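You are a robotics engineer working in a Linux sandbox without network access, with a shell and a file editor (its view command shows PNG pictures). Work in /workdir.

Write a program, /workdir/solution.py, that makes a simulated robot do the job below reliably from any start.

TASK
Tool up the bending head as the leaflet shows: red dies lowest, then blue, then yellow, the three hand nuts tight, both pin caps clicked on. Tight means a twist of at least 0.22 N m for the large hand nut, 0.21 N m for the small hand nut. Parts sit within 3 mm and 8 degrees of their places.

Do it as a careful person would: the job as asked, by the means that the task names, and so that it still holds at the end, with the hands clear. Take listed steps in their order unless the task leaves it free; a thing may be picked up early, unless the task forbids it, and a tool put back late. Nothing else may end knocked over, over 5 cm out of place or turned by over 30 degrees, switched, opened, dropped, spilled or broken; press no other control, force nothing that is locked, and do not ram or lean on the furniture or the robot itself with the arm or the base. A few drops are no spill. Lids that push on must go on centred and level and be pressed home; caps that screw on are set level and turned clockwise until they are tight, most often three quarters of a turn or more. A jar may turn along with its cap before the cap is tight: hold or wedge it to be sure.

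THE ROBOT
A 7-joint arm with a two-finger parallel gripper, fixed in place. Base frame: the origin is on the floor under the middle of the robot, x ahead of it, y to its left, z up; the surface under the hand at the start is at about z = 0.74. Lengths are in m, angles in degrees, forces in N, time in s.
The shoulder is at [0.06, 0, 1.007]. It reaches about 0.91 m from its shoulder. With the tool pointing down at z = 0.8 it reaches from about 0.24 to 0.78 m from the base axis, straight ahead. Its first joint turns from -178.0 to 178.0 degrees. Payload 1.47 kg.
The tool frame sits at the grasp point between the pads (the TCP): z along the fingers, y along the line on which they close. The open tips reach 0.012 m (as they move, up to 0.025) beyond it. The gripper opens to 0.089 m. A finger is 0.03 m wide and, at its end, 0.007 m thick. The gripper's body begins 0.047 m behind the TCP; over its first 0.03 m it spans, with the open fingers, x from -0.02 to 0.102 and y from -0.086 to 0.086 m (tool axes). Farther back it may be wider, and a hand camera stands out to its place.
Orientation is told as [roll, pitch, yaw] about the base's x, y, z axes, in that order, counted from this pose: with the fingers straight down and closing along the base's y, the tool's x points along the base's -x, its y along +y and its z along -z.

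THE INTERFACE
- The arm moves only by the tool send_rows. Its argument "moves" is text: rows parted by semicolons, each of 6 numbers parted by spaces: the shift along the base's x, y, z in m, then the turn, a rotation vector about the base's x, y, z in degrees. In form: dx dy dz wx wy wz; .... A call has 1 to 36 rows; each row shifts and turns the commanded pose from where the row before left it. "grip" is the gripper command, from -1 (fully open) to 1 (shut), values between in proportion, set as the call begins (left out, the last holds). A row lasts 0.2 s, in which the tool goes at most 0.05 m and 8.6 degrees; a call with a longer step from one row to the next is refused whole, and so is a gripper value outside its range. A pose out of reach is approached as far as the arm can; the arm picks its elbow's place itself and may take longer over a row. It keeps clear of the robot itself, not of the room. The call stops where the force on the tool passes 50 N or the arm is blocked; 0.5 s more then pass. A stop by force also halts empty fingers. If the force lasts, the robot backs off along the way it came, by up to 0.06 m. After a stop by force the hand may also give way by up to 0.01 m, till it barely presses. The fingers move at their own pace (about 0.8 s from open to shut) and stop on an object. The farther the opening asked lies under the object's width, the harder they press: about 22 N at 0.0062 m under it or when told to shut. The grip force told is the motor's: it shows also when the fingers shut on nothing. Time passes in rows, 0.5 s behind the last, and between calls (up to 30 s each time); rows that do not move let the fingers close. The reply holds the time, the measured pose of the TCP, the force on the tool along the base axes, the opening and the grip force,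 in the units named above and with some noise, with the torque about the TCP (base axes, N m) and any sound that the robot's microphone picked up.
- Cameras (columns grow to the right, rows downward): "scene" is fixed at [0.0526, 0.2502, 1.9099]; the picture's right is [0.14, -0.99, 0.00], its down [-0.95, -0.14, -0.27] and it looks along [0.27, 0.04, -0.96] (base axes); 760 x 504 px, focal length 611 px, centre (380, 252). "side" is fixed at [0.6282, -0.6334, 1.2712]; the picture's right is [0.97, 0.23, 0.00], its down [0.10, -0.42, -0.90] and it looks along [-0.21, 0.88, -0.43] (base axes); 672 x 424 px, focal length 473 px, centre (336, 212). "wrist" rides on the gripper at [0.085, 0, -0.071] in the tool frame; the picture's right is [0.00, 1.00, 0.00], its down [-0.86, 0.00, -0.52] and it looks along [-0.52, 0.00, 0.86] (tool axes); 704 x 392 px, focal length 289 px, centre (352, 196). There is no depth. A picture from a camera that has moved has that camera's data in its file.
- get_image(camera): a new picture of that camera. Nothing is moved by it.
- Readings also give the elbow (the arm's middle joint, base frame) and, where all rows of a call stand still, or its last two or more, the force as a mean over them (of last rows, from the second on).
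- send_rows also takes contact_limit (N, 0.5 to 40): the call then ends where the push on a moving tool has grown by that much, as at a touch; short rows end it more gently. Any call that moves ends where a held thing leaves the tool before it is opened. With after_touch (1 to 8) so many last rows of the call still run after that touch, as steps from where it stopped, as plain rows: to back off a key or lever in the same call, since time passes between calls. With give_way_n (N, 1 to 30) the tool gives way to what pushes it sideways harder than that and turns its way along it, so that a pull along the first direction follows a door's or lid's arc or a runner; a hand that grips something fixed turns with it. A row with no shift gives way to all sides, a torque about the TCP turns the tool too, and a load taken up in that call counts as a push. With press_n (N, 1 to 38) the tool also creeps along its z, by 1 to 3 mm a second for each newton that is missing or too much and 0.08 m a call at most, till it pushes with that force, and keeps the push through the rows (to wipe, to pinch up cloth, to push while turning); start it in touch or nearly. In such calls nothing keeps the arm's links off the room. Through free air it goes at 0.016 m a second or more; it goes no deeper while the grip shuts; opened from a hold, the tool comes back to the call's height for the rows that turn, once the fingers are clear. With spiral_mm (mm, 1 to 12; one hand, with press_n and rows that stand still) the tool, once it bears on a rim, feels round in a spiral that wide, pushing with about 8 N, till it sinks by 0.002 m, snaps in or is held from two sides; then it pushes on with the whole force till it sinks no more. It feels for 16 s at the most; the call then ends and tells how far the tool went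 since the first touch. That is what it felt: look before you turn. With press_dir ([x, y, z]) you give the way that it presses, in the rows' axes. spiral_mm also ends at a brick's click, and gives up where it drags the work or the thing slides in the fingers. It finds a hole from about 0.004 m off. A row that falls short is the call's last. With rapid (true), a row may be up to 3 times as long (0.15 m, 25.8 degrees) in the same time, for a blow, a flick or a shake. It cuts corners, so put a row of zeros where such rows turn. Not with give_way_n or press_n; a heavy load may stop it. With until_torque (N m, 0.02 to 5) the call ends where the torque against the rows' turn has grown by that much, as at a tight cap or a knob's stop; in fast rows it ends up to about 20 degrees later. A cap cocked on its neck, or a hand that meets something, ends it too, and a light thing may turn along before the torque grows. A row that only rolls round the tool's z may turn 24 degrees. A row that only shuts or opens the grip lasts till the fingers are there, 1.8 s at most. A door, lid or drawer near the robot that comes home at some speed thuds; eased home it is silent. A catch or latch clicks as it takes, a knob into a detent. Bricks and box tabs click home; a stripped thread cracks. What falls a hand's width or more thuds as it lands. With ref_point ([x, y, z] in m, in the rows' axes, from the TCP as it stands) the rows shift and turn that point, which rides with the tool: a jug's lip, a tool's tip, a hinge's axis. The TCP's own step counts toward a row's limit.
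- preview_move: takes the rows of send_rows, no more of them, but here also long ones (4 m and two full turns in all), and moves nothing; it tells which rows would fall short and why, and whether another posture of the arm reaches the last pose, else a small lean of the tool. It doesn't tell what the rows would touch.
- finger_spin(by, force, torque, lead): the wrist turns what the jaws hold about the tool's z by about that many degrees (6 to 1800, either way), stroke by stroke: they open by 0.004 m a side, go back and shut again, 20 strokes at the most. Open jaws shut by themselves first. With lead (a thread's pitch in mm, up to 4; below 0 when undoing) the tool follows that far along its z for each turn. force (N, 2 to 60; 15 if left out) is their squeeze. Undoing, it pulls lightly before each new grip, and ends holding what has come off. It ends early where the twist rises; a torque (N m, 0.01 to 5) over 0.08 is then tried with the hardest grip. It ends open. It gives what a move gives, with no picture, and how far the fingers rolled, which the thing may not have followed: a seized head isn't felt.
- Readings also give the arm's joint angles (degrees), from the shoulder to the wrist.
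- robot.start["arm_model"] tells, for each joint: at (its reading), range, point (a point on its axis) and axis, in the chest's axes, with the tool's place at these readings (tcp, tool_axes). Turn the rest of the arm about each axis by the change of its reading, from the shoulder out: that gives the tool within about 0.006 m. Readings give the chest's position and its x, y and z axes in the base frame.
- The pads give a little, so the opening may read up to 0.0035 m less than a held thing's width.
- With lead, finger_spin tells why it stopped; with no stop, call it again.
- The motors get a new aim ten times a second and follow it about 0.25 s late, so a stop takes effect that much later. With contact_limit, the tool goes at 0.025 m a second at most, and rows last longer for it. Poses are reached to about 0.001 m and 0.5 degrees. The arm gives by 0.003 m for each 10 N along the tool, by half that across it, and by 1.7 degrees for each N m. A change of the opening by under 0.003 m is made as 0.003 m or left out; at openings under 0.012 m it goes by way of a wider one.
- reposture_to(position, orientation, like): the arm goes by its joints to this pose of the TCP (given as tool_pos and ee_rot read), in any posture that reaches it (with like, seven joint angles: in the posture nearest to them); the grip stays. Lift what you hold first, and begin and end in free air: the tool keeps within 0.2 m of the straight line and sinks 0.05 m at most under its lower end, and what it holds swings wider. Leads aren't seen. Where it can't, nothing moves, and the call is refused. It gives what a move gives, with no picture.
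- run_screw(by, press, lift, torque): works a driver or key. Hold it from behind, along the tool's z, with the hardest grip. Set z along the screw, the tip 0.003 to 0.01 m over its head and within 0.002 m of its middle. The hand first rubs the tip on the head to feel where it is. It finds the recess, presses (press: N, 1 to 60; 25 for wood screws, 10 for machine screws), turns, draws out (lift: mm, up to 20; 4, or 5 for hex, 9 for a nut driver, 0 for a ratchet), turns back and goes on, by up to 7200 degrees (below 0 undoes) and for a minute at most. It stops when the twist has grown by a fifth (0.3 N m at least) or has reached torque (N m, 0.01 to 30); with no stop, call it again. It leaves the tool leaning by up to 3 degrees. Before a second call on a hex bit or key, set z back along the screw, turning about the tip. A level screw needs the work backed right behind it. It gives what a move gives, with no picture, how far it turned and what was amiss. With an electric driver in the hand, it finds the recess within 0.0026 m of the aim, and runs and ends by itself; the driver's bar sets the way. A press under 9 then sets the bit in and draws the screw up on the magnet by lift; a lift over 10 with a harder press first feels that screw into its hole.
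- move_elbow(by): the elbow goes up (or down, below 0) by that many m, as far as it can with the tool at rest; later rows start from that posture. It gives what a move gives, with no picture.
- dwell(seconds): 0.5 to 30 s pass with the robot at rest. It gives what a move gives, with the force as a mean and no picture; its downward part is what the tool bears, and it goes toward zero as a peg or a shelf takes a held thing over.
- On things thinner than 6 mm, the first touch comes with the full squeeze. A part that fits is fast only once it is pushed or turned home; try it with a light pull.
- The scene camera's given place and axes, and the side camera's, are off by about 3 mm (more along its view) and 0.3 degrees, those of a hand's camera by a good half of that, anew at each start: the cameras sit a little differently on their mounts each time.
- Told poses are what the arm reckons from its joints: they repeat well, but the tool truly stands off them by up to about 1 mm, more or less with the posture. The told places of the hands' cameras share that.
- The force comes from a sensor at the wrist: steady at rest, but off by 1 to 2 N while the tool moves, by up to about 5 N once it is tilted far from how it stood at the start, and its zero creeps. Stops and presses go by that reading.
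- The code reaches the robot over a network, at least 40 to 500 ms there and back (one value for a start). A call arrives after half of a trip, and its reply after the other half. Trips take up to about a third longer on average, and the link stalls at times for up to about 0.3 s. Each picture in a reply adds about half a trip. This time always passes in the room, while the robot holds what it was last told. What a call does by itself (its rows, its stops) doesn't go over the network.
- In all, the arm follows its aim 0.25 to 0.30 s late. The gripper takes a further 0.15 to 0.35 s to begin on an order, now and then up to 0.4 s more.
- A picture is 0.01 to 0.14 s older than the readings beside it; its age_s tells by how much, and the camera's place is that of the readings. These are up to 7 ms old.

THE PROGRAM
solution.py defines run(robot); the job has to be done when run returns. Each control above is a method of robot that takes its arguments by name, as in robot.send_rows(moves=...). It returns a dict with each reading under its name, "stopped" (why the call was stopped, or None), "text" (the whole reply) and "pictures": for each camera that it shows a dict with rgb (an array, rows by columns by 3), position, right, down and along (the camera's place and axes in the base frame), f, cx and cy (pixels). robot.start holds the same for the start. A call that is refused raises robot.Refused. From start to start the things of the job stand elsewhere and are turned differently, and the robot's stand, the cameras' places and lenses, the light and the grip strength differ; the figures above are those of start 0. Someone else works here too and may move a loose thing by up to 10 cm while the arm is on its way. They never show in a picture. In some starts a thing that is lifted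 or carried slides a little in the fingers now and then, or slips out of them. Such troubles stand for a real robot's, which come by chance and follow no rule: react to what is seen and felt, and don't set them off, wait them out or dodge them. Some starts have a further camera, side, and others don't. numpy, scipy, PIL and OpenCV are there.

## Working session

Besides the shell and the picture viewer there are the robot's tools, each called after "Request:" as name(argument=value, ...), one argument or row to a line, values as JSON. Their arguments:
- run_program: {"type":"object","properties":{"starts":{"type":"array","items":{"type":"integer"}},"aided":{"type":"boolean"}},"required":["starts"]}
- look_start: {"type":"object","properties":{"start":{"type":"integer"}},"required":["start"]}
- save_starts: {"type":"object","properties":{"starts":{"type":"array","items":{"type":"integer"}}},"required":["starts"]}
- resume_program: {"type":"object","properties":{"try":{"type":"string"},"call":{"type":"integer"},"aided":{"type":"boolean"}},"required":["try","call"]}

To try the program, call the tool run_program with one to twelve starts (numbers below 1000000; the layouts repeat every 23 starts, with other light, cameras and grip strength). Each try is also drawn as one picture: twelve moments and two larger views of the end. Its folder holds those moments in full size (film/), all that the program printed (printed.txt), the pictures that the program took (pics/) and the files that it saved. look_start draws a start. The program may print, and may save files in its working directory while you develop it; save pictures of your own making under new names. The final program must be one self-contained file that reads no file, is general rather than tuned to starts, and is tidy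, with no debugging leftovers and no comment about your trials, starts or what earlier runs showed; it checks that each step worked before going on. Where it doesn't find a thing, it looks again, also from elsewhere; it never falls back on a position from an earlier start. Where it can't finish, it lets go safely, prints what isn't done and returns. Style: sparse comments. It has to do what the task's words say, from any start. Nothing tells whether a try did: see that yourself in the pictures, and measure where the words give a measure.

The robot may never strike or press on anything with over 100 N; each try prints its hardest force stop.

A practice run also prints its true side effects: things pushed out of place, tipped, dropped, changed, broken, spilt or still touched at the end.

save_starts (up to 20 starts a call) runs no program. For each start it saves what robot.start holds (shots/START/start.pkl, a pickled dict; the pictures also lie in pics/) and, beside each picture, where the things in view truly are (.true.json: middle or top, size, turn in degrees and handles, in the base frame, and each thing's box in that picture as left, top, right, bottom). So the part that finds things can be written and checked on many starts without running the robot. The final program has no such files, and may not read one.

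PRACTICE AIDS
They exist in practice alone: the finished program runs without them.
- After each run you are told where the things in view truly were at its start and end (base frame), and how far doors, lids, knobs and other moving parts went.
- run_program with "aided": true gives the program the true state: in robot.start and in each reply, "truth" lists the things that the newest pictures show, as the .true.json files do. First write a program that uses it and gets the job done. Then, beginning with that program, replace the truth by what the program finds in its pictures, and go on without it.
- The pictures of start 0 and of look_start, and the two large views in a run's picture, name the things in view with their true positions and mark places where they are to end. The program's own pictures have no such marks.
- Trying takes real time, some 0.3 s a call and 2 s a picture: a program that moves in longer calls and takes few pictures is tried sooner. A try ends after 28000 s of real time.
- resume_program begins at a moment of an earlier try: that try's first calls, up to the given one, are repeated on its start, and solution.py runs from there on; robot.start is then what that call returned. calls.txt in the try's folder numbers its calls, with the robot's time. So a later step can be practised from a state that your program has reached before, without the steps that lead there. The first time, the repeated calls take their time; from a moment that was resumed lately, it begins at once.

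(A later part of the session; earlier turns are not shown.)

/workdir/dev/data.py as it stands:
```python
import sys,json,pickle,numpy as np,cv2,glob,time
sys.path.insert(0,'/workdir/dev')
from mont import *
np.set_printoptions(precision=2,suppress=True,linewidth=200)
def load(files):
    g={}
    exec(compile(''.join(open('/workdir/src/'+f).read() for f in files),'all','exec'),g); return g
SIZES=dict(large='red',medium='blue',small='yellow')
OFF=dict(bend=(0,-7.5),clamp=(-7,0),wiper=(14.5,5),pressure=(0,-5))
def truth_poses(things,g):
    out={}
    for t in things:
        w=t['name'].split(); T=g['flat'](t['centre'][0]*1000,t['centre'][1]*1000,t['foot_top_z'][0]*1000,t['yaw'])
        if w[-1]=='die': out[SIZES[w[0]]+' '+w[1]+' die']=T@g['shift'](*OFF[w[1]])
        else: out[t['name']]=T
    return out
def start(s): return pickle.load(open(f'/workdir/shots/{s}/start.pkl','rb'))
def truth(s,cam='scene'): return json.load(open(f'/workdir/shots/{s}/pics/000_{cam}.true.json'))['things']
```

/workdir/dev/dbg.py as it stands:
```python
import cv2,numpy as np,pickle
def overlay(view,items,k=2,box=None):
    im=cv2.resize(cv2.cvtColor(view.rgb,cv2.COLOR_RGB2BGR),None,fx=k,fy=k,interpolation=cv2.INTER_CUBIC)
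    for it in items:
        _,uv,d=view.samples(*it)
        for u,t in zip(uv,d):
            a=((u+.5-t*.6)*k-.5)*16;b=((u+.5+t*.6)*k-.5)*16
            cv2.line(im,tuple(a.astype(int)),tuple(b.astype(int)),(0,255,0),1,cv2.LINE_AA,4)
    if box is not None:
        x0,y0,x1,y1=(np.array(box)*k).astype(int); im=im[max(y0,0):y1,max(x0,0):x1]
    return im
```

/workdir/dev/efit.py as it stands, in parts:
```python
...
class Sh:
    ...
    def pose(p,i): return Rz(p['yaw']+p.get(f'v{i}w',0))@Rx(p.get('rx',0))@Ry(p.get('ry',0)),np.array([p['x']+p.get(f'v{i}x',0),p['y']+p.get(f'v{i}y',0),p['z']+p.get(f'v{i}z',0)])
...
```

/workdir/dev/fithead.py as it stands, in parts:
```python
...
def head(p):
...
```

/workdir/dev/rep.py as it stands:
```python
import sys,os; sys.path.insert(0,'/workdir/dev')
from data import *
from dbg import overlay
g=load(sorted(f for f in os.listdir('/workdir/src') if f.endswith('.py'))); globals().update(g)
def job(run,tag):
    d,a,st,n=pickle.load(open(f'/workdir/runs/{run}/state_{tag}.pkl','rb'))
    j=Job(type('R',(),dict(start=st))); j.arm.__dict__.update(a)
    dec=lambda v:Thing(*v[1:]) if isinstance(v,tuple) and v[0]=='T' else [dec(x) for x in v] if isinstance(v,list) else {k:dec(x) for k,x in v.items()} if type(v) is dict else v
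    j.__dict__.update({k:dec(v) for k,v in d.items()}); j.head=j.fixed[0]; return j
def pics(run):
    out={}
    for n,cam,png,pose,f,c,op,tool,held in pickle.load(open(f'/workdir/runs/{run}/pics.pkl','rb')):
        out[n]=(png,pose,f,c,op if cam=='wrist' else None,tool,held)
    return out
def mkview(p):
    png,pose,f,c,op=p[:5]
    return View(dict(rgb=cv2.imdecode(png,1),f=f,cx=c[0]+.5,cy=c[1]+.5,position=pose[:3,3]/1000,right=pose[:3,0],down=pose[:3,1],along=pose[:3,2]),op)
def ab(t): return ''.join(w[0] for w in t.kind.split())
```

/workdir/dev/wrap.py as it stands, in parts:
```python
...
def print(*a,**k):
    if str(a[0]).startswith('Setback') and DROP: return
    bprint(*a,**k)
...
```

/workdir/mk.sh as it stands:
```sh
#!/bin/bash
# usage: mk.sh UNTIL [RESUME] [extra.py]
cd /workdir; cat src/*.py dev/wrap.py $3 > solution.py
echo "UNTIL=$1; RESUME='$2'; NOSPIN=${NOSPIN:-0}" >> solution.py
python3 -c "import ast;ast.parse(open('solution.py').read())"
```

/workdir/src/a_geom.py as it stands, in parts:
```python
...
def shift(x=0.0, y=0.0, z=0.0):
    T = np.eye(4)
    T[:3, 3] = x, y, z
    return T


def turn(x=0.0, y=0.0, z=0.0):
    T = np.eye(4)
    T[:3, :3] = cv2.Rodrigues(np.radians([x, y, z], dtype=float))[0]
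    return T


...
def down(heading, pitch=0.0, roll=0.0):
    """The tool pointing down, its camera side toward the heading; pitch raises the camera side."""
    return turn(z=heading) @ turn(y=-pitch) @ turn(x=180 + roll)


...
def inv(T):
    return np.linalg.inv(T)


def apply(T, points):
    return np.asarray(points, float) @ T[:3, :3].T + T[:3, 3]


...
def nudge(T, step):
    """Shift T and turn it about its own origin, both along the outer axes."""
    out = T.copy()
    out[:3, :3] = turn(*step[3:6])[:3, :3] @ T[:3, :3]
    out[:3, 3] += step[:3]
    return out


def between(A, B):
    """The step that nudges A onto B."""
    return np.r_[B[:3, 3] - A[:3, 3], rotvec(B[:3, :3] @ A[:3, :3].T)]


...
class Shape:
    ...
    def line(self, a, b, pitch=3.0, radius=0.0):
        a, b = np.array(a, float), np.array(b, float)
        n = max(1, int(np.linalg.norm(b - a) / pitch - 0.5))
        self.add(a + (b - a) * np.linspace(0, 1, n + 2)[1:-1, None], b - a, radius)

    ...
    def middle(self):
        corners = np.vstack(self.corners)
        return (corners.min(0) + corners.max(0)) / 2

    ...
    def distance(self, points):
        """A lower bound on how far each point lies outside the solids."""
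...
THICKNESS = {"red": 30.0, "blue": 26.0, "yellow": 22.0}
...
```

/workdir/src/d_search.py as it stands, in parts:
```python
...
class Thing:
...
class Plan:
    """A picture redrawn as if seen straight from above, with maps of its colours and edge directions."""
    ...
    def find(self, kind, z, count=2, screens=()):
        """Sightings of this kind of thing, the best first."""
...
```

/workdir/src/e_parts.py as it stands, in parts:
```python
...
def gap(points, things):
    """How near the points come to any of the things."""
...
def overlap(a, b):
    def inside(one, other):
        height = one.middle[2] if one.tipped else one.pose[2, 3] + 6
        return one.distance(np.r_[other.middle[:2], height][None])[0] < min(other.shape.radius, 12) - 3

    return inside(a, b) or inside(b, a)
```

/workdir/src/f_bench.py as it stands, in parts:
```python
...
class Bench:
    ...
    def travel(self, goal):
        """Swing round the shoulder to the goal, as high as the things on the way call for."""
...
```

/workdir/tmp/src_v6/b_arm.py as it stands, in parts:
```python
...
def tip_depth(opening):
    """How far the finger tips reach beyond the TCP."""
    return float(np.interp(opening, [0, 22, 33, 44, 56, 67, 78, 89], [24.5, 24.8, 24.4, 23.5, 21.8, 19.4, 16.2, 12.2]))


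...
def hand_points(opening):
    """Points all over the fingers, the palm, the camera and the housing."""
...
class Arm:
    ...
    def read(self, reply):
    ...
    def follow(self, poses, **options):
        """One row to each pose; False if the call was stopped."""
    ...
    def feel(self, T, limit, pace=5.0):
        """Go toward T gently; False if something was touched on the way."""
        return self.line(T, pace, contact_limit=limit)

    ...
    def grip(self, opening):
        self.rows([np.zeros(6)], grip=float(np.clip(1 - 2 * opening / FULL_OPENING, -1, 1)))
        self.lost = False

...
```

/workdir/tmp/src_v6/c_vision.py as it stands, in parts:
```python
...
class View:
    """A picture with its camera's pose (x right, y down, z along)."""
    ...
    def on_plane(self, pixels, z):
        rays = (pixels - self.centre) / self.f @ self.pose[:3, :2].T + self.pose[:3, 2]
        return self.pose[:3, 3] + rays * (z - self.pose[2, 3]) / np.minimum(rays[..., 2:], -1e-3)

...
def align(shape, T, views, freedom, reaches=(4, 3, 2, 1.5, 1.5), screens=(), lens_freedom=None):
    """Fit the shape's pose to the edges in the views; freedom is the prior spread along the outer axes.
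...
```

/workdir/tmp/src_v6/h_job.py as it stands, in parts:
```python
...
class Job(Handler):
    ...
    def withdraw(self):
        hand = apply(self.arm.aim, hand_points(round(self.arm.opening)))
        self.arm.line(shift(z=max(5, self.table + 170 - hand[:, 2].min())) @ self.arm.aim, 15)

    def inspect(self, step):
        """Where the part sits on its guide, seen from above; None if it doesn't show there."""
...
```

```bash
cd /workdir; cat > tmp/cap41.py <<'E'
import sys; sys.path.insert(0,'/workdir/dev')
from rep import *
import json
def V(run,n,op=30):
    d=json.load(open(f'/workdir/runs/{run}/pics/{n:03d}_wrist.json')); 
    d['rgb']=cv2.imread(f'/workdir/runs/{run}/pics/{n:03d}_wrist.png')[:,:,::-1].copy()
    return d
d=V('027_start41',511); print({k:v for k,v in d.items() if k!='rgb'})
E
python3 tmp/cap41.py; grep -n "cap" src/a_geom.py; sed -n '/^def cap_shape/,/^def /p' src/a_geom.py; sed -n '/^class Shape/,/^def /p' src/a_geom.py
```

```text
{'position': [0.6334, 0.5024, 0.8918], 'right': [0.5183, -0.8551, -0.0053], 'down': [-0.6416, -0.3931, 0.6587], 'along': [-0.5654, -0.338, -0.7525], 'f': 288.6, 'cx': 352.0, 'cy': 196.0, 'age_s': 0.047}
408:def cap_shape():
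436:SHAPES.update({"drive pin": drive_pin_shape(), "pin cap": cap_shape(), "tie bar": bar_shape(),
def cap_shape():
    s = Shape(360, [(0, 0, 1), (1, 0, 0)], "dark")
    s.circle(0, 0, 8, 18.3, 24)
    s.circle(0, 0, 9.1, 16.6, 24)
    s.circle(0, 0, 8.95, 0.3, 24)
    s.rod(0, 0, 9.2, 0, 17, 2)
    s.underside()
    s.circle(0, 0, 4.3, 0, 24)
    s.probe("dark", arc(0, 0, 4, 8), 18)
    s.probe("table", arc(0, 0, 25, 12), 9, 0.4)
    return s


def leaflet_shape():
class Shape:
    """Edge samples to look for, colour probes, and convex solids that hide or obstruct."""

    def __init__(self, folds=1, faces=(), colour=None):
        self.folds, self.colour = folds, colour
        self.faces = [UPRIGHT, *(tuple(unit(np.array(face, float))) for face in faces)]
        self.points, self.tangents = np.zeros((0, 3)), np.zeros((0, 3))
        self.radii, self.usual, self.below = np.zeros(0), np.zeros(0, bool), False
        self.solids, self.corners, self.probes = [], [], []

    def add(self, points, tangents, radius=0.0):
        self.points = np.vstack([self.points, points])
        self.tangents = np.vstack([self.tangents, np.broadcast_to(unit(tangents), points.shape)])
        self.radii = np.r_[self.radii, np.full(len(points), radius)]
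        self.usual = np.r_[self.usual, np.full(len(points), not self.below)]

    def underside(self):
        """The edges added from here on count only for a part that may have tipped."""
        self.below = True

    def line(self, a, b, pitch=3.0, radius=0.0):
        a, b = np.array(a, float), np.array(b, float)
        n = max(1, int(np.linalg.norm(b - a) / pitch - 0.5))
        self.add(a + (b - a) * np.linspace(0, 1, n + 2)[1:-1, None], b - a, radius)

    def outline(self, polygon, z, pitch=3.0, closed=True):
        p = raised(np.array(polygon, float), z)
        for a, b in zip(p if closed else p[:-1], np.roll(p, -1, 0)):
            self.line(a, b, pitch)

    def curve(self, polygon, z):
        p = raised(polygon, z)
        self.add(p, np.roll(p, -1, 0) - np.roll(p, 1, 0))

    def circle(self, x, y, r, z, n=16, start=0, stop=360):
        p = arc(0, 0, r, n, start, stop)
        self.add(raised(p + (x, y), z), raised(p[:, ::-1] * (-1, 1), 0))

    def uprights(self, polygon, z0, z1, pitch=6.0):
        for x, y in polygon:
            self.line((x, y, z0), (x, y, z1), pitch)

    def groove(self, a, b, height, ends):
        """A die's half-round groove from a to b, with the solid on its left."""
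        radius, inward = height / 2 - 4, unit(np.subtract(b, a)[::-1] * (-1.0, 1))
        for z in (4, height - 4):
            self.line((*a, z), (*b, z))
        across, up = arc(0, 0, 1, 10, -90, 90).T
        for end in ends:
            self.add(np.c_[end + radius * across[:, None] * inward, height / 2 + radius * up],
                     np.c_[-up[:, None] * inward, across])

    def prism(self, polygon, z0, z1, cuts=()):
        p = np.array(polygon, float)
        n = unit((np.roll(p, -1, 0) - p)[:, ::-1] * (1, -1))
        self.solids.append((np.vstack([(0, 0, 1), (0, 0, -1), raised(n, 0), *cuts]),
                            np.r_[z1, -z0, (n * p).sum(1), np.zeros(len(cuts))]))
        self.corners.append(np.vstack([raised(p, z0), raised(p, z1)]))

    def rod(self, x, y, r, z0, z1, pitch=None):
        """A cylinder; with a pitch, its two silhouette lines are looked for too."""
        self.prism(arc(x, y, r), z0, z1)
        if pitch:
            for side in (-r, r):
                self.line((x, y, z0), (x, y, z1), pitch, side)

    def probe(self, colour, points, z, share=0.9):
        """This share of the points should show the colour; a share below 0 should not show it."""
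        self.probes.append((colour, raised(np.array(points, float), z), share))

    def label(self, colour, x0, x1, y0, y1, z):
        self.outline(rect(x0, x1, y0, y1), z, 2.5)
        self.probe(colour, np.vstack([rect(x0 + m, x1 - m, y0 + m, y1 - m) for m in (3, 7)]), z)

    def middle(self):
        corners = np.vstack(self.corners)
        return (corners.min(0) + corners.max(0)) / 2

    def radius(self):
        return np.linalg.norm((np.vstack(self.corners) - self.middle)[:, :2], axis=1).max()

    def hull(self):
        return np.vstack(self.corners + [self.points])

    def core(self):
        """Points well inside the first solid."""
        return (self.corners[0] + self.corners[0].mean(0)) / 2

    def whole(self):
        whole = copy.copy(self)
        whole.usual = np.ones_like(self.usual)
        return whole

    def resting(self, face):
        """The pose on a level surface with this direction down and the middle over the origin."""
        T = facing(face)
        return shift(*-apply(T, self.middle)[:2], -apply(T, np.vstack(self.corners))[:, 2].min()) @ T

    def top_samples(self):
        """Some of the edge samples that show from above."""
        shown = np.flatnonzero(self.usual & (np.abs(self.tangents[:, 2]) < 0.95) & (np.abs(self.points[:, 2] - 0.3) > 0.1)
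                               & ~self.hides(self.points, np.array([0, 0, 1e4])))
        return shown[::len(shown) // 90 + 1]

    def hides(self, points, eye):
        hidden = np.zeros(len(points), bool)
        for normals, offsets in self.solids:
            rate = (eye - points) @ normals.T
            room = offsets - 0.4 - points @ normals.T
            at = room / np.where(np.abs(rate) < 1e-9, 1e-9, rate)
            enter = np.where(rate <= -1e-9, at, 0).max(1)
            leave = np.where(rate > -1e-9, at, 1).min(1)
            hidden |= np.maximum(enter, 0) < np.minimum(leave, 1)
        return hidden

    def distance(self, points):
        """A lower bound on how far each point lies outside the solids."""
        least = np.inf
        for normals, offsets in self.solids:
            beyond = points @ normals.T - offsets
            across, up = beyond[:, normals[:, 2] == 0].max(1), beyond[:, :2].max(1)
            least = np.minimum(least, np.where((across > 0) & (up > 0), np.maximum(np.hypot(across, up), beyond[:, -1]),
                                               beyond.max(1)))
        return least


PLATE, STACK, BAR_TOP = 40.0, 118.0, 134.0
SPINDLE, DRIVE_HOLE, SQUARE_POST, TIE_POST = (0, 0), (-3, 33), (64, -7), (75, 55)
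PINS = (12, -75), (68, -75)
SLOT = (-66, 23)
THICKNESS = {"red": 30.0, "blue": 26.0, "yellow": 22.0}
SIDES = [(0, 0, 1), (0, 1, 0), (0, -1, 0), (1, 0, 0), (-1, 0, 0)]


def head_shape():
```

```bash
cd /workdir; cat > tmp/cap41.py <<'E'
import sys; sys.path.insert(0,'/workdir/dev')
from rep import *
import json
np.set_printoptions(precision=2,suppress=True)
def V(run,n,op=30):
    d=json.load(open(f'/workdir/runs/{run}/pics/{n:03d}_wrist.json')); 
    d['rgb']=cv2.imread(f'/workdir/runs/{run}/pics/{n:03d}_wrist.png')[:,:,::-1].copy()
    return View(d,op)
R='027_start41'
vs=[V(R,n,88.7) for n in (9,12,14,17,19,22,24)]
v=V(R,7,88.7); p=Plan(v,v.on_plane(v.centre,765),500); head=p.find('head',740)[0]
head.pose,share,step=align(head.shape,head.pose,vs,(8,8,8,0,0,2),(12,8,5,3,2,1.5,1.5),lens_freedom=(2,2,3,.3,.3,.3)); lens=nudge(np.eye(4),step)
print(head.pose[:3,3],share,step); table=head.pose[2,3]
for n in (502,504,506,508,511):
    v=V(R,n); v.pose=v.pose@lens
    p=Plan(v,np.r_[apply(head.pose,(130,100,0))[:2],table+25],200)
    for t in p.find('pin cap',table,7,[head]):
        print(n,apply(inv(head.pose),t.middle),'%.2f'%t.score,overlap(t,head),head.distance(t.middle[None]-(0,0,3)))
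E
python3 tmp/cap41.py
```

```text
[389.53 459.62 739.04] 0.8379746835443038 [ 0.54 -1.6   1.68 -0.03  0.31 -0.36]
502 [117.51 104.16   8.5 ] 0.71 False [15.86]
502 [ -4.28 198.12   8.5 ] 0.34 False [109.82]
502 [117.92 112.78   8.5 ] 0.23 False [24.48]
502 [ -2.05 198.02   8.5 ] 0.23 False [109.72]
502 [117.93 112.63   8.5 ] 0.21 False [24.33]
502 [195.95 152.98   8.5 ] 0.19 False [72.75]
502 [189.36 158.96   8.5 ] 0.09 False [70.66]
504 [117.48 103.88   8.5 ] 0.76 False [15.58]
504 [117.48 103.86   8.5 ] 0.76 False [15.56]
504 [ -1.34 197.67   8.5 ] 0.28 False [109.37]
504 [194.8  153.08   8.5 ] 0.26 False [71.6]
504 [118.07 110.73   8.5 ] 0.25 False [22.43]
504 [106.97 197.1    8.5 ] 0.23 False [108.8]
504 [ 88.81 195.69   8.5 ] 0.21 False [107.39]
506 [117.03 103.59   8.5 ] 0.84 False [15.29]
506 [117.04 103.58   8.5 ] 0.84 False [15.28]
506 [117.03 103.57   8.5 ] 0.83 False [15.27]
506 [124.8  101.26   8.5 ] 0.28 False [12.96]
506 [123.61 100.48   8.5 ] 0.28 False [12.18]
506 [123.53  14.53   8.5 ] 0.12 True [0.33]
508 [117.36 103.73   8.5 ] 0.84 False [15.43]
508 [117.39 103.76   8.5 ] 0.83 False [15.46]
508 [113.72 106.94   8.5 ] 0.38 False [18.64]
508 [112.94 106.01   8.5 ] 0.35 False [17.71]
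508 [ 91.8  196.68   8.5 ] 0.18 False [108.38]
508 [140.2  257.46   8.5 ] 0.15 False [169.16]
508 [137.58 215.95   8.5 ] 0.01 False [127.65]
511 [120.3  115.16   8.5 ] 0.21 False [26.86]
511 [-10.27 195.8    8.5 ] 0.18 False [107.5]
511 [120.05 112.95   8.5 ] 0.18 False [24.65]
511 [195.65 152.58   8.5 ] 0.08 False [72.45]
511 [119.04 120.92   8.5 ] 0.06 False [32.62]
511 [188.77 157.93   8.5 ] 0.04 False [69.63]
511 [125.89 118.43   8.5 ] 0.04 False [30.13]
```

```bash
cd /workdir; cat > tmp/sq.py <<'E'
import sys; sys.path.insert(0,'/workdir/dev')
from rep import *
np.set_printoptions(precision=1,suppress=True,linewidth=200)
head=Thing('head',np.eye(4))
def cl(T,op): return gap(apply(T,hand_points(op)),[head])
for col,z in (('red',40),('blue',70),('yellow',96)):
  for off in (0,5,11,20,30,-11,-25,-40):
    row=[]
    for lean in (0,15,30,45):
      for depth in (13,7):
        pinch=shift(-10,45-8,z+THICKNESS[col]-depth)@down(90,-lean)@shift(0,0,-tip_depth(36))
        if lean==0: pinch=shift(-10,45,z+THICKNESS[col]-depth+tip_depth(36))@down(90)
        row.append(min(cl(turn(z=y)@pinch@shift(z=-b),47) for y in np.linspace(off,0,5) for b in (0,15,30)))
    print(col,off,np.array(row))
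print(down(90,30)[:3,2],down(90)[:3,:3])
E
python3 tmp/sq.py; sed -n '/^def down/,/^def /p;/^def bend_shape/,/^def /p' src/a_geom.py; ./mk.sh 1 ''
```

```text
red 0 [-0.6  1.2 -0.2  0.6  4.1  4.1  6.4 12.4]
red 5 [-3.4 -0.1 -3.5 -0.8 -0.5 -0.1  6.4  7.8]
red 11 [-4.4 -3.  -4.6 -3.7 -4.6 -4.6  2.1  2.1]
red 20 [-4.4 -3.1 -6.7 -4.7 -7.  -4.6 -5.4 -4.7]
red 30 [-4.8 -3.3 -9.4 -5.1 -9.1 -8.6 -9.6 -9.6]
red -11 [-0.6  0.7 -4.5 -3.4 -5.9 -4.2 -2.5 -0.3]
red -25 [ -0.6   0.8  -4.6  -3.9 -10.5 -10.5 -10.5 -10.5]
red -40 [ -0.6   0.7  -5.2  -5.1 -11.9  -8.8 -11.9 -11.3]
blue 0 [14.8 17.3 12.9 16.4 13.4 15.7 14.3 17.1]
blue 5 [11.9 12.2  8.9 12.   8.6 11.8 10.2 11.9]
blue 11 [6.4 6.6 5.  6.3 3.4 6.3 4.6 6.1]
blue 20 [-0.7 -0.6 -1.1 -0.4 -1.9 -1.9 -2.  -2. ]
blue 30 [-2.3 -2.1 -2.8 -2.1 -4.5 -4.3 -6.6 -4.7]
blue -11 [ 8.4 12.4  3.   6.3  1.4  4.7  4.2  5.9]
blue -25 [ 8.6 11.9  1.3  3.7 -5.6 -3.3 -6.8 -4.9]
blue -40 [  8.7  12.7  -1.1   4.6  -2.7  -3.4 -10.9  -7.2]
yellow 0 [17.8 18.  17.5 17.5 17.5 17.7 17.5 17.5]
yellow 5 [12.7 12.9 12.8 13.1 12.2 12.6 12.2 12.3]
yellow 11 [7.1 7.3 7.6 8.  6.3 7.  6.5 6.5]
yellow 20 [-0.1  0.1  0.9  1.6 -1.3 -0.2 -1.5 -1.5]
yellow 30 [-1.7 -1.1 -0.6  0.1 -2.5 -0.6 -4.1 -3.3]
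yellow -11 [17.8 18.  17.4 17.4 14.7 17.7 14.1 17.1]
yellow -25 [13.4 13.5 13.7 17.1 -0.   4.9 -1.9 -1.3]
yellow -40 [13.  13.  13.4 14.2  3.   5.4 -2.6 -2.8]
[ 0.   0.5 -0.9] [[ 0.  1.  0.]
 [ 1. -0. -0.]
 [ 0.  0. -1.]]
def down(heading, pitch=0.0, roll=0.0):
    """The tool pointing down, its camera side toward the heading; pitch raises the camera side."""
    return turn(z=heading) @ turn(y=-pitch) @ turn(x=180 + roll)


def facing(direction):
def bend_shape(colour):
    s, h = Shape(1, [(0, 0, 1), (-1, 0, 0), (0, 1, 0), (0.88, 0.48, 0)]), THICKNESS[colour]
    s.circle(0, 0, 25.5, h, 48)
    s.circle(0, 0, 14, h, 28)
    for z in (h, 0):
        s.circle(0, 0, 9.4, z, 12)
        s.circle(0, 0, 28, z, 30, 185, 425)
        s.outline([(8.1, 27), (8.1, 44.1), (-28, 44.1), (-28, 0)], z, 2, closed=False)
        s.circle(*DRIVE_HOLE, 4.2, z)
        s.underside()
    for z in (4, h - 4):
        s.circle(0, 0, 28, z, 30, 185, 425)
    s.uprights([(8, 44)], 0, h, 3)
    s.groove((-28, 44), (-28, 0), h, [(-28, 44)])
    s.rod(0, 0, 28, 0, h)
    s.prism(rect(-28, 8, 0, 44), 0, h)
    s.probe(colour, arc(0, 0, 20, 12), h)
    s.probe(colour, arc(0, 0, 8, 6), h, -0.8)
    return s


def clamp_shape(colour):
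```

Request:
run_program(
  starts=[43],
)

```text
start 43: the program ran to its end; ended at 164 s after 81 calls; force stops 0; side effects: none; picture: runs/028_start43/film.png
truly, at the start (base frame, m): large bend die middle [0.604, 0.221, 0.755], turned 8.0 degrees; medium bend die middle [0.499, 0.28, 0.753], turned 124.0 degrees; small bend die middle [0.719, 0.252, 0.751], turned 37.0 degrees; large clamp die middle [0.381, 0.317, 0.755], turned -160.0 degrees; medium clamp die middle [0.741, 0.383, 0.753], turned 131.0 degrees; small clamp die middle [0.571, 0.514, 0.751], turned 21.0 degrees; large wiper die middle [0.733, 0.005, 0.755], turned 37.0 degrees; medium wiper die middle [0.74, -0.212, 0.753], turned -118.0 degrees; small wiper die middle [0.424, -0.088, 0.751], turned 104.0 degrees; large pressure die middle [0.578, -0.153, 0.755], turned 70.0 degrees; medium pressure die middle [0.48, -0.197, 0.753], turned -136.0 degrees; small pressure die middle [0.615, -0.309, 0.751], turned -99.0 degrees; drive pin middle [0.679, 0.462, 0.799], turned 2.0 degrees; tie bar middle [0.494, -0.434, 0.748], turned 79.0 degrees; small hand nut middle [0.493, -0.328, 0.754], turned 35.0 degrees; large hand nut middle [0.452, 0.034, 0.754], turned 103.0 degrees
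truly, at the end (base frame, m): large bend die middle [0.608, 0.05, 0.795], turned -90.0 degrees; medium bend die middle [0.499, 0.28, 0.753], turned 124.0 degrees; small bend die middle [0.719, 0.252, 0.751], turned 37.0 degrees; large clamp die middle [0.381, 0.317, 0.755], turned -160.0 degrees; medium clamp die middle [0.741, 0.383, 0.753], turned 131.0 degrees; small clamp die middle [0.571, 0.514, 0.751], turned 21.0 degrees; large wiper die middle [0.733, 0.005, 0.755], turned 37.0 degrees; medium wiper die middle [0.74, -0.212, 0.753], turned -118.0 degrees; small wiper die middle [0.424, -0.088, 0.751], turned 104.0 degrees; large pressure die middle [0.578, -0.153, 0.755], turned 70.0 degrees; medium pressure die middle [0.48, -0.197, 0.753], turned -136.0 degrees; small pressure die middle [0.615, -0.309, 0.751], turned -99.0 degrees; drive pin middle [0.679, 0.462, 0.799], turned 2.0 degrees; tie bar middle [0.494, -0.434, 0.748], turned 79.0 degrees; small hand nut middle [0.493, -0.328, 0.754], turned 35.0 degrees; large hand nut middle [0.452, 0.034, 0.754], turned 103.0 degrees
fitted 1
calls 81 real 89 s cpu 19
```

```bash
cd /workdir; cat n.sh; W=200 ./n.sh 028_start43 44 81 70
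```

```text
#!/bin/bash
# n.sh RUN FROMCALL TOCALL [maxlines]: notes between calls
f=$(ls -d /workdir/runs/$1|head -1)/log.txt
awk -v a=$2 -v b=$3 '/^[0-9]/{n=$1} n>=a&&n<=b&&(/^   #/||/stopped|reach|heard/){if($1=="#")print n,substr($0,6); else if(!/touch/){s=$0; sub(/F \[.*q \[[^]]*\]/,"",s); print s}}' $f | grep -v "^[0-9]* look\|STATE\|^[0-9]* off" | sed 's/array(//g; s/np\.//g; s/  */ /g; s/\. / /g; s/\.,/,/g; s/\.\]/]/g; s/\.0,/,/g; s/\.0\]/]/g; s/; the commanded pose.*//; s/change(tool)//; s/the move was stopped: //' | cut -c1-${W:-150} | head -${4:-40}
46 hold red bend die  ([5.55, 1.38, 6.46]), [-5.21, 14.36, -1.24])) 0.92
51 setdown red bend die [-264 24 15] down [-0 -0 -1] 5s
54 changes [[-272, 28, 10]]
56 examine red bend die ([-265, 24, 15]), 'down', [-0, -0, -1]), '1.00', False) 2.9s
59 grip red bend die [-264 24 15] [ 29 642 771 -27 -0 0] cost 0 w 72 skew 0 stops 0 open 84
65 hold red bend die  ([-0.68, 0.06, -0.06]), [0 , 0 , 0.05])) 0.91
67 lower red bend die end [-3.46 8.05 70.64] short 30 True calls 1
71 seat red bend die [-0.36 0.3 0.15 0 0 1.13] 0.98
81 seat red bend die [-0.4 -0.23 0.47 0 0 0.36] 0.98
```

```bash
cd /workdir; cat > tmp/sq.py <<'E'
import sys; sys.path.insert(0,'/workdir/dev')
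from rep import *
np.set_printoptions(precision=1,suppress=True,linewidth=200)
head=Thing('head',np.eye(4))
def cl(T,op): return gap(apply(T,hand_points(op)),[head])
col,z='red',40
offs=(-60,-40,-25,-11,-5,0,5,11,15,20,30,40,60)
print('pinch',offs)
for lean,roll,depth,y in itertools.product((0,20,40),(0,8,16),(9,),(36,)):
    pinch=shift(-10,y+9*(lean==0),z+30-depth)@down(90,-lean,roll)@shift(0,0,-tip_depth(36))
    print(lean,roll,depth,y,np.array([min(cl(turn(z=o)@pinch@shift(z=-b),45) for b in (0,15,30)) for o in offs]), pinch[:3,2])
print('drag')
for hd,y,lean in itertools.product((90,60,120),(36,42),(0,15)):
    pinch=shift(-10,y,z+30)@down(hd,-lean)@shift(0,0,-tip_depth(0))
    print(hd,y,lean,np.array([min(cl(turn(z=o)@pinch@shift(z=-b),0) for b in (0,15,30)) for o in offs]))
E
python3 tmp/sq.py; grep -h "seat red bend\|seat blue bend\|seat yellow bend" runs/02[0-6]*/log.txt | awk '{gsub(/[][]/," "); print $3, $(NF-1)}' | sort -k1,1 -k2,2g | awk '{a[$1]=a[$1]" "int($2*10)/10} END{for(k in a)print k,a[k]}'
```

```text
pinch (-60, -40, -25, -11, -5, 0, 5, 11, 15, 20, 30, 40, 60)
0 0 9 36 [-3.6 -0.1  0.3  0.7  2.6  0.6 -1.2 -4.1 -4.  -3.1 -4.6 -4.1 -2.8] [ 0. -0. -1.]
0 8 9 36 [-3.3 -3.7 -0.6 -3.8 -4.9 -5.6 -1.   3.   1.3 -1.1 -1.6 -3.  -2.9] [-0.1  0.  -1. ]
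0 16 9 36 [ -3.5  -3.6  -1.3  -5.1 -11.   -8.3  -8.3  -5.5  -5.5  -3.8  -1.4  -2.   -2.8] [-0.3  0.  -1. ]
20 0 9 36 [-4.3 -5.3 -3.4 -3.9 -0.3  0.6 -2.  -4.7 -4.3 -4.5 -9.1 -9.6 -4.7] [ 0.  -0.3 -0.9]
20 8 9 36 [-6.2 -5.4 -7.2 -9.2 -5.6 -4.8 -1.2  2.  -1.1 -2.6 -4.4 -4.9 -4.7] [-0.1 -0.3 -0.9]
20 16 9 36 [ -6.   -6.6  -9.4 -10.9 -12.  -10.3  -8.8  -5.   -3.2   2.3  -4.   -3.4  -4.5] [-0.3 -0.3 -0.9]
40 0 9 36 [ -9.  -11.7 -11.5  -3.4   4.6   9.3   4.7  -1.3  -4.6  -4.8  -9.5  -9.6  -9.6] [ 0.  -0.6 -0.8]
40 8 9 36 [-11.2 -12.6 -11.6 -10.2  -5.3  -0.7   5.5   4.5  -0.2  -2.6  -6.4  -9.7  -9.7] [-0.1 -0.6 -0.8]
40 16 9 36 [-11.  -10.3 -12.  -11.4 -12.1  -9.4  -4.9   4.9   5.1   2.5  -4.7  -8.2  -9.6] [-0.3 -0.6 -0.7]
drag
90 36 0 [-0.5  6.5  6.3  6.5  6.4  6.4  6.5  6.5  5.1  3.9  3.2  1.2  3.9]
90 36 15 [-2.3 -0.4 -0.7  8.2 12.1  8.6  6.1  2.9  1.  -2.1 -3.  -1.9 -4.1]
90 42 0 [-0.5  5.3  6.5 11.4 11.7 10.4  8.5  6.2  4.3  3.2  1.4  1.  -0.6]
90 42 15 [-2.5 -1.5  0.3  8.  13.5 10.2  6.9  4.2  1.1 -0.7 -2.8 -3.4 -4.3]
60 36 0 [-3.4 -3.4 -3.4 -3.4 -3.4 -3.4 -3.4 -3.4 -3.4 -3.4 -3.4 -3.4 -3.4]
60 36 15 [-2.7 -1.3 -2.1  9.4  8.   9.2  9.4  9.4  8.2  6.1  0.7 -3.8 -3.1]
60 42 0 [ 1.9  2.4  2.3  2.3  2.3  2.3  2.4  2.3  2.3  2.3  1.3 -1.4 -2.9]
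60 42 15 [-0.9  0.  -0.   4.   5.4 10.2 15.1 10.8  8.2  5.4  0.3 -3.3 -4.7]
120 36 0 [0.7 1.  5.3 6.7 6.7 6.8 6.8 6.7 6.6 6.7 6.5 6.7 6.6]
120 36 15 [-2.9 -5.3  5.2  5.4  3.1  1.   0.5  0.9  2.  -0.7 -3.4 -2.   0.4]
120 42 0 [-0.5  0.1  2.6 11.7 11.3 10.   8.6  7.8  6.5  5.4  4.5  4.5  9.1]
120 42 15 [-0.7 -6.5  2.8  7.6  3.6  1.   0.5 -2.1 -1.4 -0.1 -1.9 -3.7 -3.7]
red  0 0 0 0 0 0 0 0 0 0 0 0 0 0 0 -12.4 -11.5 -9.7 -6.9 -6.2 -5.7 -5.6 -5.5 -3.6 -3.1 -2.9 -2.5 -1.7 -1.6 -1.5 -1.5 -0.6 -0.3 -0.3 -0.3 -0.3 -0.2 -0.2 -0.1 -0.1 -0.1 0 0 0 0 0 0 0 0 0 0 0 0 0 0.1 0.1 0.1 0.1 0.1 0.1 0.1 0.1 0.2 0.2 0.2 0.2 0.3 0.4 0.4 0.5 0.5 0.5 0.6 0.6 0.9 0.9 1 1.1 1.3 1.7 1.9 2.3 2.4 2.5 3.3 3.5 3.8 3.9 3.9 4.3 4.4 4.5 4.9 6.2 6.4 7 7.9 9.3 9.5 9.5 9.5 9.5 9.5 9.5 9.5 9.5 9.6 9.6 9.6 9.6 9.7 9.7 9.7 9.8 10.4 13.6 13.6 13.6 13.6 13.7 13.8 13.8 13.8 13.9 13.9 14 14 14 14 14 14 14 14 14 14 14 14 14 14 14.1 14.2 14.2 14.2 14.2 14.2 14.2 14.2 14.2 14.2 14.3 14.3 14.4 14.5 14.7
yellow  0 0 0 0 0 0 0 0 0 0 0 0 0 0 0 0 0 0 0 0 0 0 0 0 0 0 0 0 0 -0.8 -0.6 -0.6 -0.6 -0.5 -0.5 -0.4 -0.4 -0.3 -0.3 -0.3 -0.2 -0.2 -0.2 -0.1 -0.1 -0.1 -0.1 -0.1 0 0 0 0 0 0 0 0 0 0 0 0.1 0.1 0.1 0.1 0.1 0.2 0.2 0.2 0.2 0.2 0.2 0.2 0.2 0.2 0.2 0.2 0.2 0.2 0.2 0.2 0.3 0.3 0.3 0.6 0.6 0.6
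blue  0 0 0 0 0 0 0 0 0 0 0 0 0 0 0 0 0 0 0 -0.4 -0.4 -0.4 -0.3 -0.3 -0.3 -0.2 -0.2 -0.2 -0.2 -0.2 -0.1 -0.1 0 0 0 0 0 0 0 0 0.1 0.1 0.1 0.1 0.1 0.1 0.2 0.2 0.2 0.2 0.2 0.2 0.2 0.4 0.4 0.4 0.5 0.6 0.6 0.6 0.7 0.7 0.8 0.8
```

```bash
cd /workdir; cat > tmp/drag.py <<'E'
def drag(j,step,thing,target,limit,pace):
    arm,seat=j.arm,j.head.pose@step.seat
    off=between(seat,thing.pose)[5]
    touch=shift(-12,36,30+tip_depth(0))@down(100)
    path=[seat@turn(z=y)@touch for y in np.linspace(off,target,int(abs(off-target)/3)+2)]
    arm.grip(0)
    j.travel(shift(z=j.table+190-path[0][2,3])@path[0])
    arm.line(shift(z=10)@path[0],15)
    arm.feel(shift(z=-5)@path[0],limit,pace); f0=arm.force
    sunk=(arm.aim-path[0])[2,3]
    arm.follow([shift(z=sunk)@T for T in path+path[-1:]]); f1=arm.force
    j.withdraw()
    t=j.inspect(step); bprint('from %.1f to %.1f limit %s sunk %.1f'%(off,target,limit,sunk),f0,f1,'->',t and between(seat,t.pose))
    return t
def extra(j):
    step=j.steps[0]; t=j.fitted.pop()
    for target,limit,pace in ((12,4,1.5),(0,4,1.5),(-12,4,1.5),(0,4,1.5),(25,8,1.5),(0,8,1.5),(-25,2,1),(0,2,1),(3,4,1.5),(0,4,1.5)):
        t=drag(j,step,t,target,limit,pace)
E
./mk.sh 1 /workdir/runs/028_start43/state_1.pkl tmp/drag.py
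```

```text
(no output)
```

Request:
resume_program(
  try="028_start43",
  call=81,
)

```text
start 43: the program ran to its end; ended at 302 s after 80 calls; force stops 0; side effects: none; picture: runs/029_start43/film.png
truly, at the start (base frame, m): large bend die middle [0.604, 0.221, 0.755], turned 8.0 degrees; medium bend die middle [0.499, 0.28, 0.753], turned 124.0 degrees; small bend die middle [0.719, 0.252, 0.751], turned 37.0 degrees; large clamp die middle [0.381, 0.317, 0.755], turned -160.0 degrees; medium clamp die middle [0.741, 0.383, 0.753], turned 131.0 degrees; small clamp die middle [0.571, 0.514, 0.751], turned 21.0 degrees; large wiper die middle [0.733, 0.005, 0.755], turned 37.0 degrees; medium wiper die middle [0.74, -0.212, 0.753], turned -118.0 degrees; small wiper die middle [0.424, -0.088, 0.751], turned 104.0 degrees; large pressure die middle [0.578, -0.153, 0.755], turned 70.0 degrees; medium pressure die middle [0.48, -0.197, 0.753], turned -136.0 degrees; small pressure die middle [0.615, -0.309, 0.751], turned -99.0 degrees; drive pin middle [0.679, 0.462, 0.799], turned 2.0 degrees; tie bar middle [0.494, -0.434, 0.748], turned 79.0 degrees; small hand nut middle [0.493, -0.328, 0.754], turned 35.0 degrees; large hand nut middle [0.452, 0.034, 0.754], turned 103.0 degrees
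truly, at the end (base frame, m): large bend die middle [0.608, 0.05, 0.795], turned -90.0 degrees; medium bend die middle [0.499, 0.28, 0.753], turned 124.0 degrees; small bend die middle [0.719, 0.252, 0.751], turned 37.0 degrees; large clamp die middle [0.381, 0.317, 0.755], turned -160.0 degrees; medium clamp die middle [0.741, 0.383, 0.753], turned 131.0 degrees; small clamp die middle [0.571, 0.514, 0.751], turned 21.0 degrees; large wiper die middle [0.733, 0.005, 0.755], turned 37.0 degrees; medium wiper die middle [0.74, -0.212, 0.753], turned -118.0 degrees; small wiper die middle [0.424, -0.088, 0.751], turned 104.0 degrees; large pressure die middle [0.578, -0.153, 0.755], turned 70.0 degrees; medium pressure die middle [0.48, -0.197, 0.753], turned -136.0 degrees; small pressure die middle [0.615, -0.309, 0.751], turned -99.0 degrees; drive pin middle [0.679, 0.462, 0.799], turned 2.0 degrees; tie bar middle [0.494, -0.434, 0.748], turned 79.0 degrees; small hand nut middle [0.493, -0.328, 0.754], turned 35.0 degrees; large hand nut middle [0.452, 0.034, 0.754], turned 103.0 degrees
from 0.4 to 12.0 limit 4 sunk 0.3 [-0.4  0.1  1. ] [ 0.3 -0.4  0.5] -> [0.07 0.35 0.41 0.   0.   0.22]
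from 0.2 to 0.0 limit 4 sunk -0.0 [ 0.1 -0.1  1. ] [0.1 0.  0.4] -> [0.25 0.42 0.27 0.   0.   0.3 ]
from 0.3 to -12.0 limit 4 sunk -0.0 [-0.3 -0.1  0.6] [0.1 0.  0.4] -> [0.01 0.34 0.29 0.   0.   0.27]
from 0.3 to 0.0 limit 4 sunk -0.0 [-0.6  0.1  1.4] [0.1 0.1 0.5] -> [0.07 0.35 0.37 0.   0.   0.31]
from 0.3 to 25.0 limit 8 sunk 0.2 [-0.3  0.   1.1] [ 0.1 -0.1  0.2] -> [0.04 0.29 0.21 0.   0.   0.26]
from 0.3 to 0.0 limit 8 sunk -0.0 [-0.2 -0.3  1.1] [0.  0.  0.8] -> [0.16 0.31 0.3  0.   0.   0.23]
from 0.2 to -25.0 limit 2 sunk 0.2 [0.  0.  0.7] [-0.3  0.1  0.3] -> [-0.15  0.34  0.51  0.    0.    0.12]
from 0.1 to 0.0 limit 2 sunk 0.1 [-0.8 -0.2  0.9] [-0.6 -0.2  0.5] -> [-0.    0.25  0.5   0.    0.    0.26]
from 0.3 to 3.0 limit 4 sunk 0.3 [-0.7  0.1  1.2] [-0.2  0.1  0.3] -> [-0.04  0.42  0.58  0.    0.    0.33]
from 0.3 to 0.0 limit 4 sunk 0.1 [-0.7 -0.3  1.3] [ 0.  -0.2  0.8] -> [-0.1   0.36  0.39  0.    0.    0.19]
fitted 0
calls 161 real 62 s cpu 3
```

```bash
cd /workdir; python3 - <<'E'
s=open('tmp/drag.py').read()
s=s.replace("def drag(j,step,thing,target,limit,pace):","def drag(j,step,thing,target,press):\n    limit,pace=4,2.5")
s=s.replace("arm.follow([shift(z=sunk)@T for T in path+path[-1:]])","arm.follow([shift(z=sunk-press)@T for T in path[:1]*2+path+path[-1:]*2])")
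s=s.replace("limit %s sunk","press %s sunk").replace("(off,target,limit,sunk)","(off,target,press,sunk)")
s=s[:s.index("    for target")]+"""    for target,press in ((12,2),(0,2),(-12,2),(0,2),(25,3.5),(0,3.5),(-25,3.5),(0,3.5),(3,2),(0,2),(-2,3.5),(0,3.5),(10,1),(0,1)):
        t=drag(j,step,t,target,press)
"""
open('tmp/drag.py','w').write(s)
E
./mk.sh 1 /workdir/runs/028_start43/state_1.pkl tmp/drag.py
```

```text
(no output)
```

Request:
resume_program(
  try="028_start43",
  call=81,
)

```text
start 43: the program ran to its end; ended at 351 s after 112 calls; force stops 0; side effects: none; picture: runs/030_start43/film.png
truly, at the start (base frame, m): large bend die middle [0.604, 0.221, 0.755], turned 8.0 degrees; medium bend die middle [0.499, 0.28, 0.753], turned 124.0 degrees; small bend die middle [0.719, 0.252, 0.751], turned 37.0 degrees; large clamp die middle [0.381, 0.317, 0.755], turned -160.0 degrees; medium clamp die middle [0.741, 0.383, 0.753], turned 131.0 degrees; small clamp die middle [0.571, 0.514, 0.751], turned 21.0 degrees; large wiper die middle [0.733, 0.005, 0.755], turned 37.0 degrees; medium wiper die middle [0.74, -0.212, 0.753], turned -118.0 degrees; small wiper die middle [0.424, -0.088, 0.751], turned 104.0 degrees; large pressure die middle [0.578, -0.153, 0.755], turned 70.0 degrees; medium pressure die middle [0.48, -0.197, 0.753], turned -136.0 degrees; small pressure die middle [0.615, -0.309, 0.751], turned -99.0 degrees; drive pin middle [0.679, 0.462, 0.799], turned 2.0 degrees; tie bar middle [0.494, -0.434, 0.748], turned 79.0 degrees; small hand nut middle [0.493, -0.328, 0.754], turned 35.0 degrees; large hand nut middle [0.452, 0.034, 0.754], turned 103.0 degrees
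truly, at the end (base frame, m): large bend die middle [0.608, 0.05, 0.795], turned -90.0 degrees; medium bend die middle [0.499, 0.28, 0.753], turned 124.0 degrees; small bend die middle [0.719, 0.252, 0.751], turned 37.0 degrees; large clamp die middle [0.381, 0.317, 0.755], turned -160.0 degrees; medium clamp die middle [0.741, 0.383, 0.753], turned 131.0 degrees; small clamp die middle [0.571, 0.514, 0.751], turned 21.0 degrees; large wiper die middle [0.733, 0.005, 0.755], turned 37.0 degrees; medium wiper die middle [0.74, -0.212, 0.753], turned -118.0 degrees; small wiper die middle [0.424, -0.088, 0.751], turned 104.0 degrees; large pressure die middle [0.578, -0.153, 0.755], turned 70.0 degrees; medium pressure die middle [0.48, -0.197, 0.753], turned -136.0 degrees; small pressure die middle [0.615, -0.309, 0.751], turned -99.0 degrees; drive pin middle [0.679, 0.462, 0.799], turned 2.0 degrees; tie bar middle [0.494, -0.434, 0.748], turned 79.0 degrees; small hand nut middle [0.493, -0.328, 0.754], turned 35.0 degrees; large hand nut middle [0.452, 0.034, 0.754], turned 103.0 degrees
from 0.4 to 12.0 press 2 sunk 0.3 [-0.3  0.2  1. ] [ 0.8 -1.4  4.2] -> [0.01 0.36 0.44 0.   0.   0.31]
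from 0.3 to 0.0 press 2 sunk -0.0 [-0.4 -0.1  1.1] [-1.4 -0.4  3.7] -> [-0.05  0.08  0.47  0.    0.    0.29]
from 0.3 to -12.0 press 2 sunk 0.2 [ 0.2 -0.2  1.3] [-0.8  1.9  4.1] -> [0.04 0.36 0.46 0.   0.   0.22]
from 0.2 to 0.0 press 2 sunk 0.1 [-0.5  0.2  1.3] [-1.7  0.   3.6] -> [-0.09  0.1   0.43  0.    0.    0.44]
from 0.4 to 25.0 press 3.5 sunk 0.1 [0.1 0.2 1. ] [ 2.5 -2.5  6.5] -> [-0.01  0.11  0.24  0.    0.    0.24]
from 0.2 to 0.0 press 3.5 sunk 0.1 [-0.4  0.3  0.4] [-2.5  0.1  5.3] -> [0.05 0.27 0.42 0.   0.   0.29]
from 0.3 to -25.0 press 3.5 sunk 0.2 [-0.1  0.1  0.6] [-0.4  3.5  6.7] -> [0.18 0.62 0.39 0.   0.   0.2 ]
from 0.2 to 0.0 press 3.5 sunk 0.2 [-0.4  0.   0.8] [-3.  -0.3  5.3] -> [-0.07  0.36  0.33  0.    0.    0.32]
from 0.3 to 3.0 press 2 sunk 0.1 [-0.5 -0.1  1.1] [-1.  -0.5  4. ] -> [0.06 0.38 0.47 0.   0.   0.32]
from 0.3 to 0.0 press 2 sunk 0.1 [-0.5 -0.2  1. ] [-1.4 -0.4  3.8] -> [-0.07  0.16  0.49  0.    0.    0.3 ]
from 0.3 to -2.0 press 3.5 sunk -0.0 [-0.4 -0.3  1.3] [-3.2  1.   6.7] -> [0.18 0.16 0.33 0.   0.   0.3 ]
from 0.3 to 0.0 press 3.5 sunk 0.1 [-0.6 -0.1  1.5] [-3.1 -0.6  7.3] -> [0.07 0.37 0.47 0.   0.   0.31]
from 0.3 to 10.0 press 1 sunk 0.1 [-0.8 -0.6  0.9] [ 0.  -0.9  3.2] -> [0.04 0.37 0.41 0.   0.   0.32]
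from 0.3 to 0.0 press 1 sunk 0.2 [-0.3 -0.2  1. ] [ 0.2 -0.1  2.8] -> [-0.19  0.24  0.46  0.    0.    0.34]
fitted 0
calls 193 real 94 s cpu 4
```

```bash
cd /workdir; cat > tmp/sq.py <<'E'
import sys; sys.path.insert(0,'/workdir/dev')
from rep import *
np.set_printoptions(precision=1,suppress=True,linewidth=200)
head=Thing('head',np.eye(4))
def cl(T,op): return gap(apply(T,hand_points(op)),[head])
OP=44
def pose(off,lean,roll,y,depth=6):
    T=down(90,-lean,roll)
    tips=apply(T,np.array([(x,s*OP/2,tip_depth(OP)) for x in (-15,15) for s in (-1,1)]))
    # innermost pad corners decide the cover
    inner=tips[np.argsort(tips[:,1])[:2]]
    return turn(z=off)@shift(-10-inner[:,0].mean(),y-inner[:,1].mean(),70-depth-inner[:,2].max())@T
for off in (-30,-20,-14,-7,0,4,8,12,16,20,25,30):
    res=[]
    for lean,roll,y in itertools.product((0,10,20,30,40),range(-20,25,3),(30,35)):
        T=pose(off,lean,roll,y)
        res.append((min(cl(T@shift(z=-b),OP) for b in (0,12,25)),lean,roll,y))
    print(off,[tuple(np.round(max(r for r in res if r[1]==l),1).tolist()) for l in (0,10,20,30,40)])
E
python3 tmp/sq.py
```

```text
-30 [(10.2, 0.0, -14.0, 35.0), (3.9, 10.0, -17.0, 30.0), (-3.0, 20.0, -20.0, 35.0), (-4.4, 30.0, -17.0, 35.0), (-6.2, 40.0, -14.0, 35.0)]
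-20 [(7.1, 0.0, -2.0, 30.0), (4.7, 10.0, -14.0, 35.0), (1.8, 20.0, -14.0, 35.0), (0.1, 30.0, -11.0, 35.0), (-1.6, 40.0, -8.0, 35.0)]
-14 [(4.3, 0.0, -2.0, 30.0), (4.7, 10.0, -11.0, 35.0), (4.3, 20.0, -11.0, 35.0), (2.4, 30.0, -8.0, 35.0), (0.7, 40.0, -5.0, 35.0)]
-7 [(2.1, 0.0, -2.0, 35.0), (4.3, 10.0, -5.0, 35.0), (6.7, 20.0, -8.0, 35.0), (4.7, 30.0, -5.0, 35.0), (3.4, 40.0, 1.0, 35.0)]
0 [(2.6, 0.0, 1.0, 35.0), (2.2, 10.0, 1.0, 35.0), (4.7, 20.0, -2.0, 35.0), (7.7, 30.0, 1.0, 35.0), (3.4, 40.0, 1.0, 35.0)]
4 [(3.1, 0.0, 4.0, 30.0), (2.4, 10.0, 4.0, 35.0), (3.6, 20.0, 4.0, 35.0), (7.7, 30.0, 1.0, 35.0), (4.1, 40.0, -2.0, 35.0)]
8 [(2.9, 0.0, 7.0, 30.0), (2.4, 10.0, 7.0, 35.0), (1.8, 20.0, 7.0, 35.0), (5.4, 30.0, 4.0, 35.0), (4.1, 40.0, -2.0, 35.0)]
12 [(1.4, 0.0, 7.0, 30.0), (1.3, 10.0, 10.0, 35.0), (2.6, 20.0, 13.0, 35.0), (3.1, 30.0, 7.0, 35.0), (3.4, 40.0, 1.0, 35.0)]
16 [(1.3, 0.0, 10.0, 35.0), (2.1, 10.0, 13.0, 35.0), (1.7, 20.0, 13.0, 35.0), (0.8, 30.0, 10.0, 35.0), (1.3, 40.0, 4.0, 35.0)]
20 [(1.4, 0.0, 13.0, 35.0), (2.3, 10.0, 19.0, 35.0), (0.2, 20.0, 16.0, 35.0), (-1.4, 30.0, 13.0, 35.0), (-0.7, 40.0, 7.0, 35.0)]
25 [(1.3, 0.0, 16.0, 30.0), (1.0, 10.0, 19.0, 30.0), (-1.8, 20.0, 16.0, 30.0), (-3.3, 30.0, 13.0, 35.0), (-3.1, 40.0, 10.0, 35.0)]
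30 [(0.1, 0.0, 22.0, 30.0), (-2.1, 10.0, 22.0, 30.0), (-3.4, 20.0, 16.0, 30.0), (-4.1, 30.0, 13.0, 35.0), (-4.6, 40.0, 10.0, 35.0)]
```

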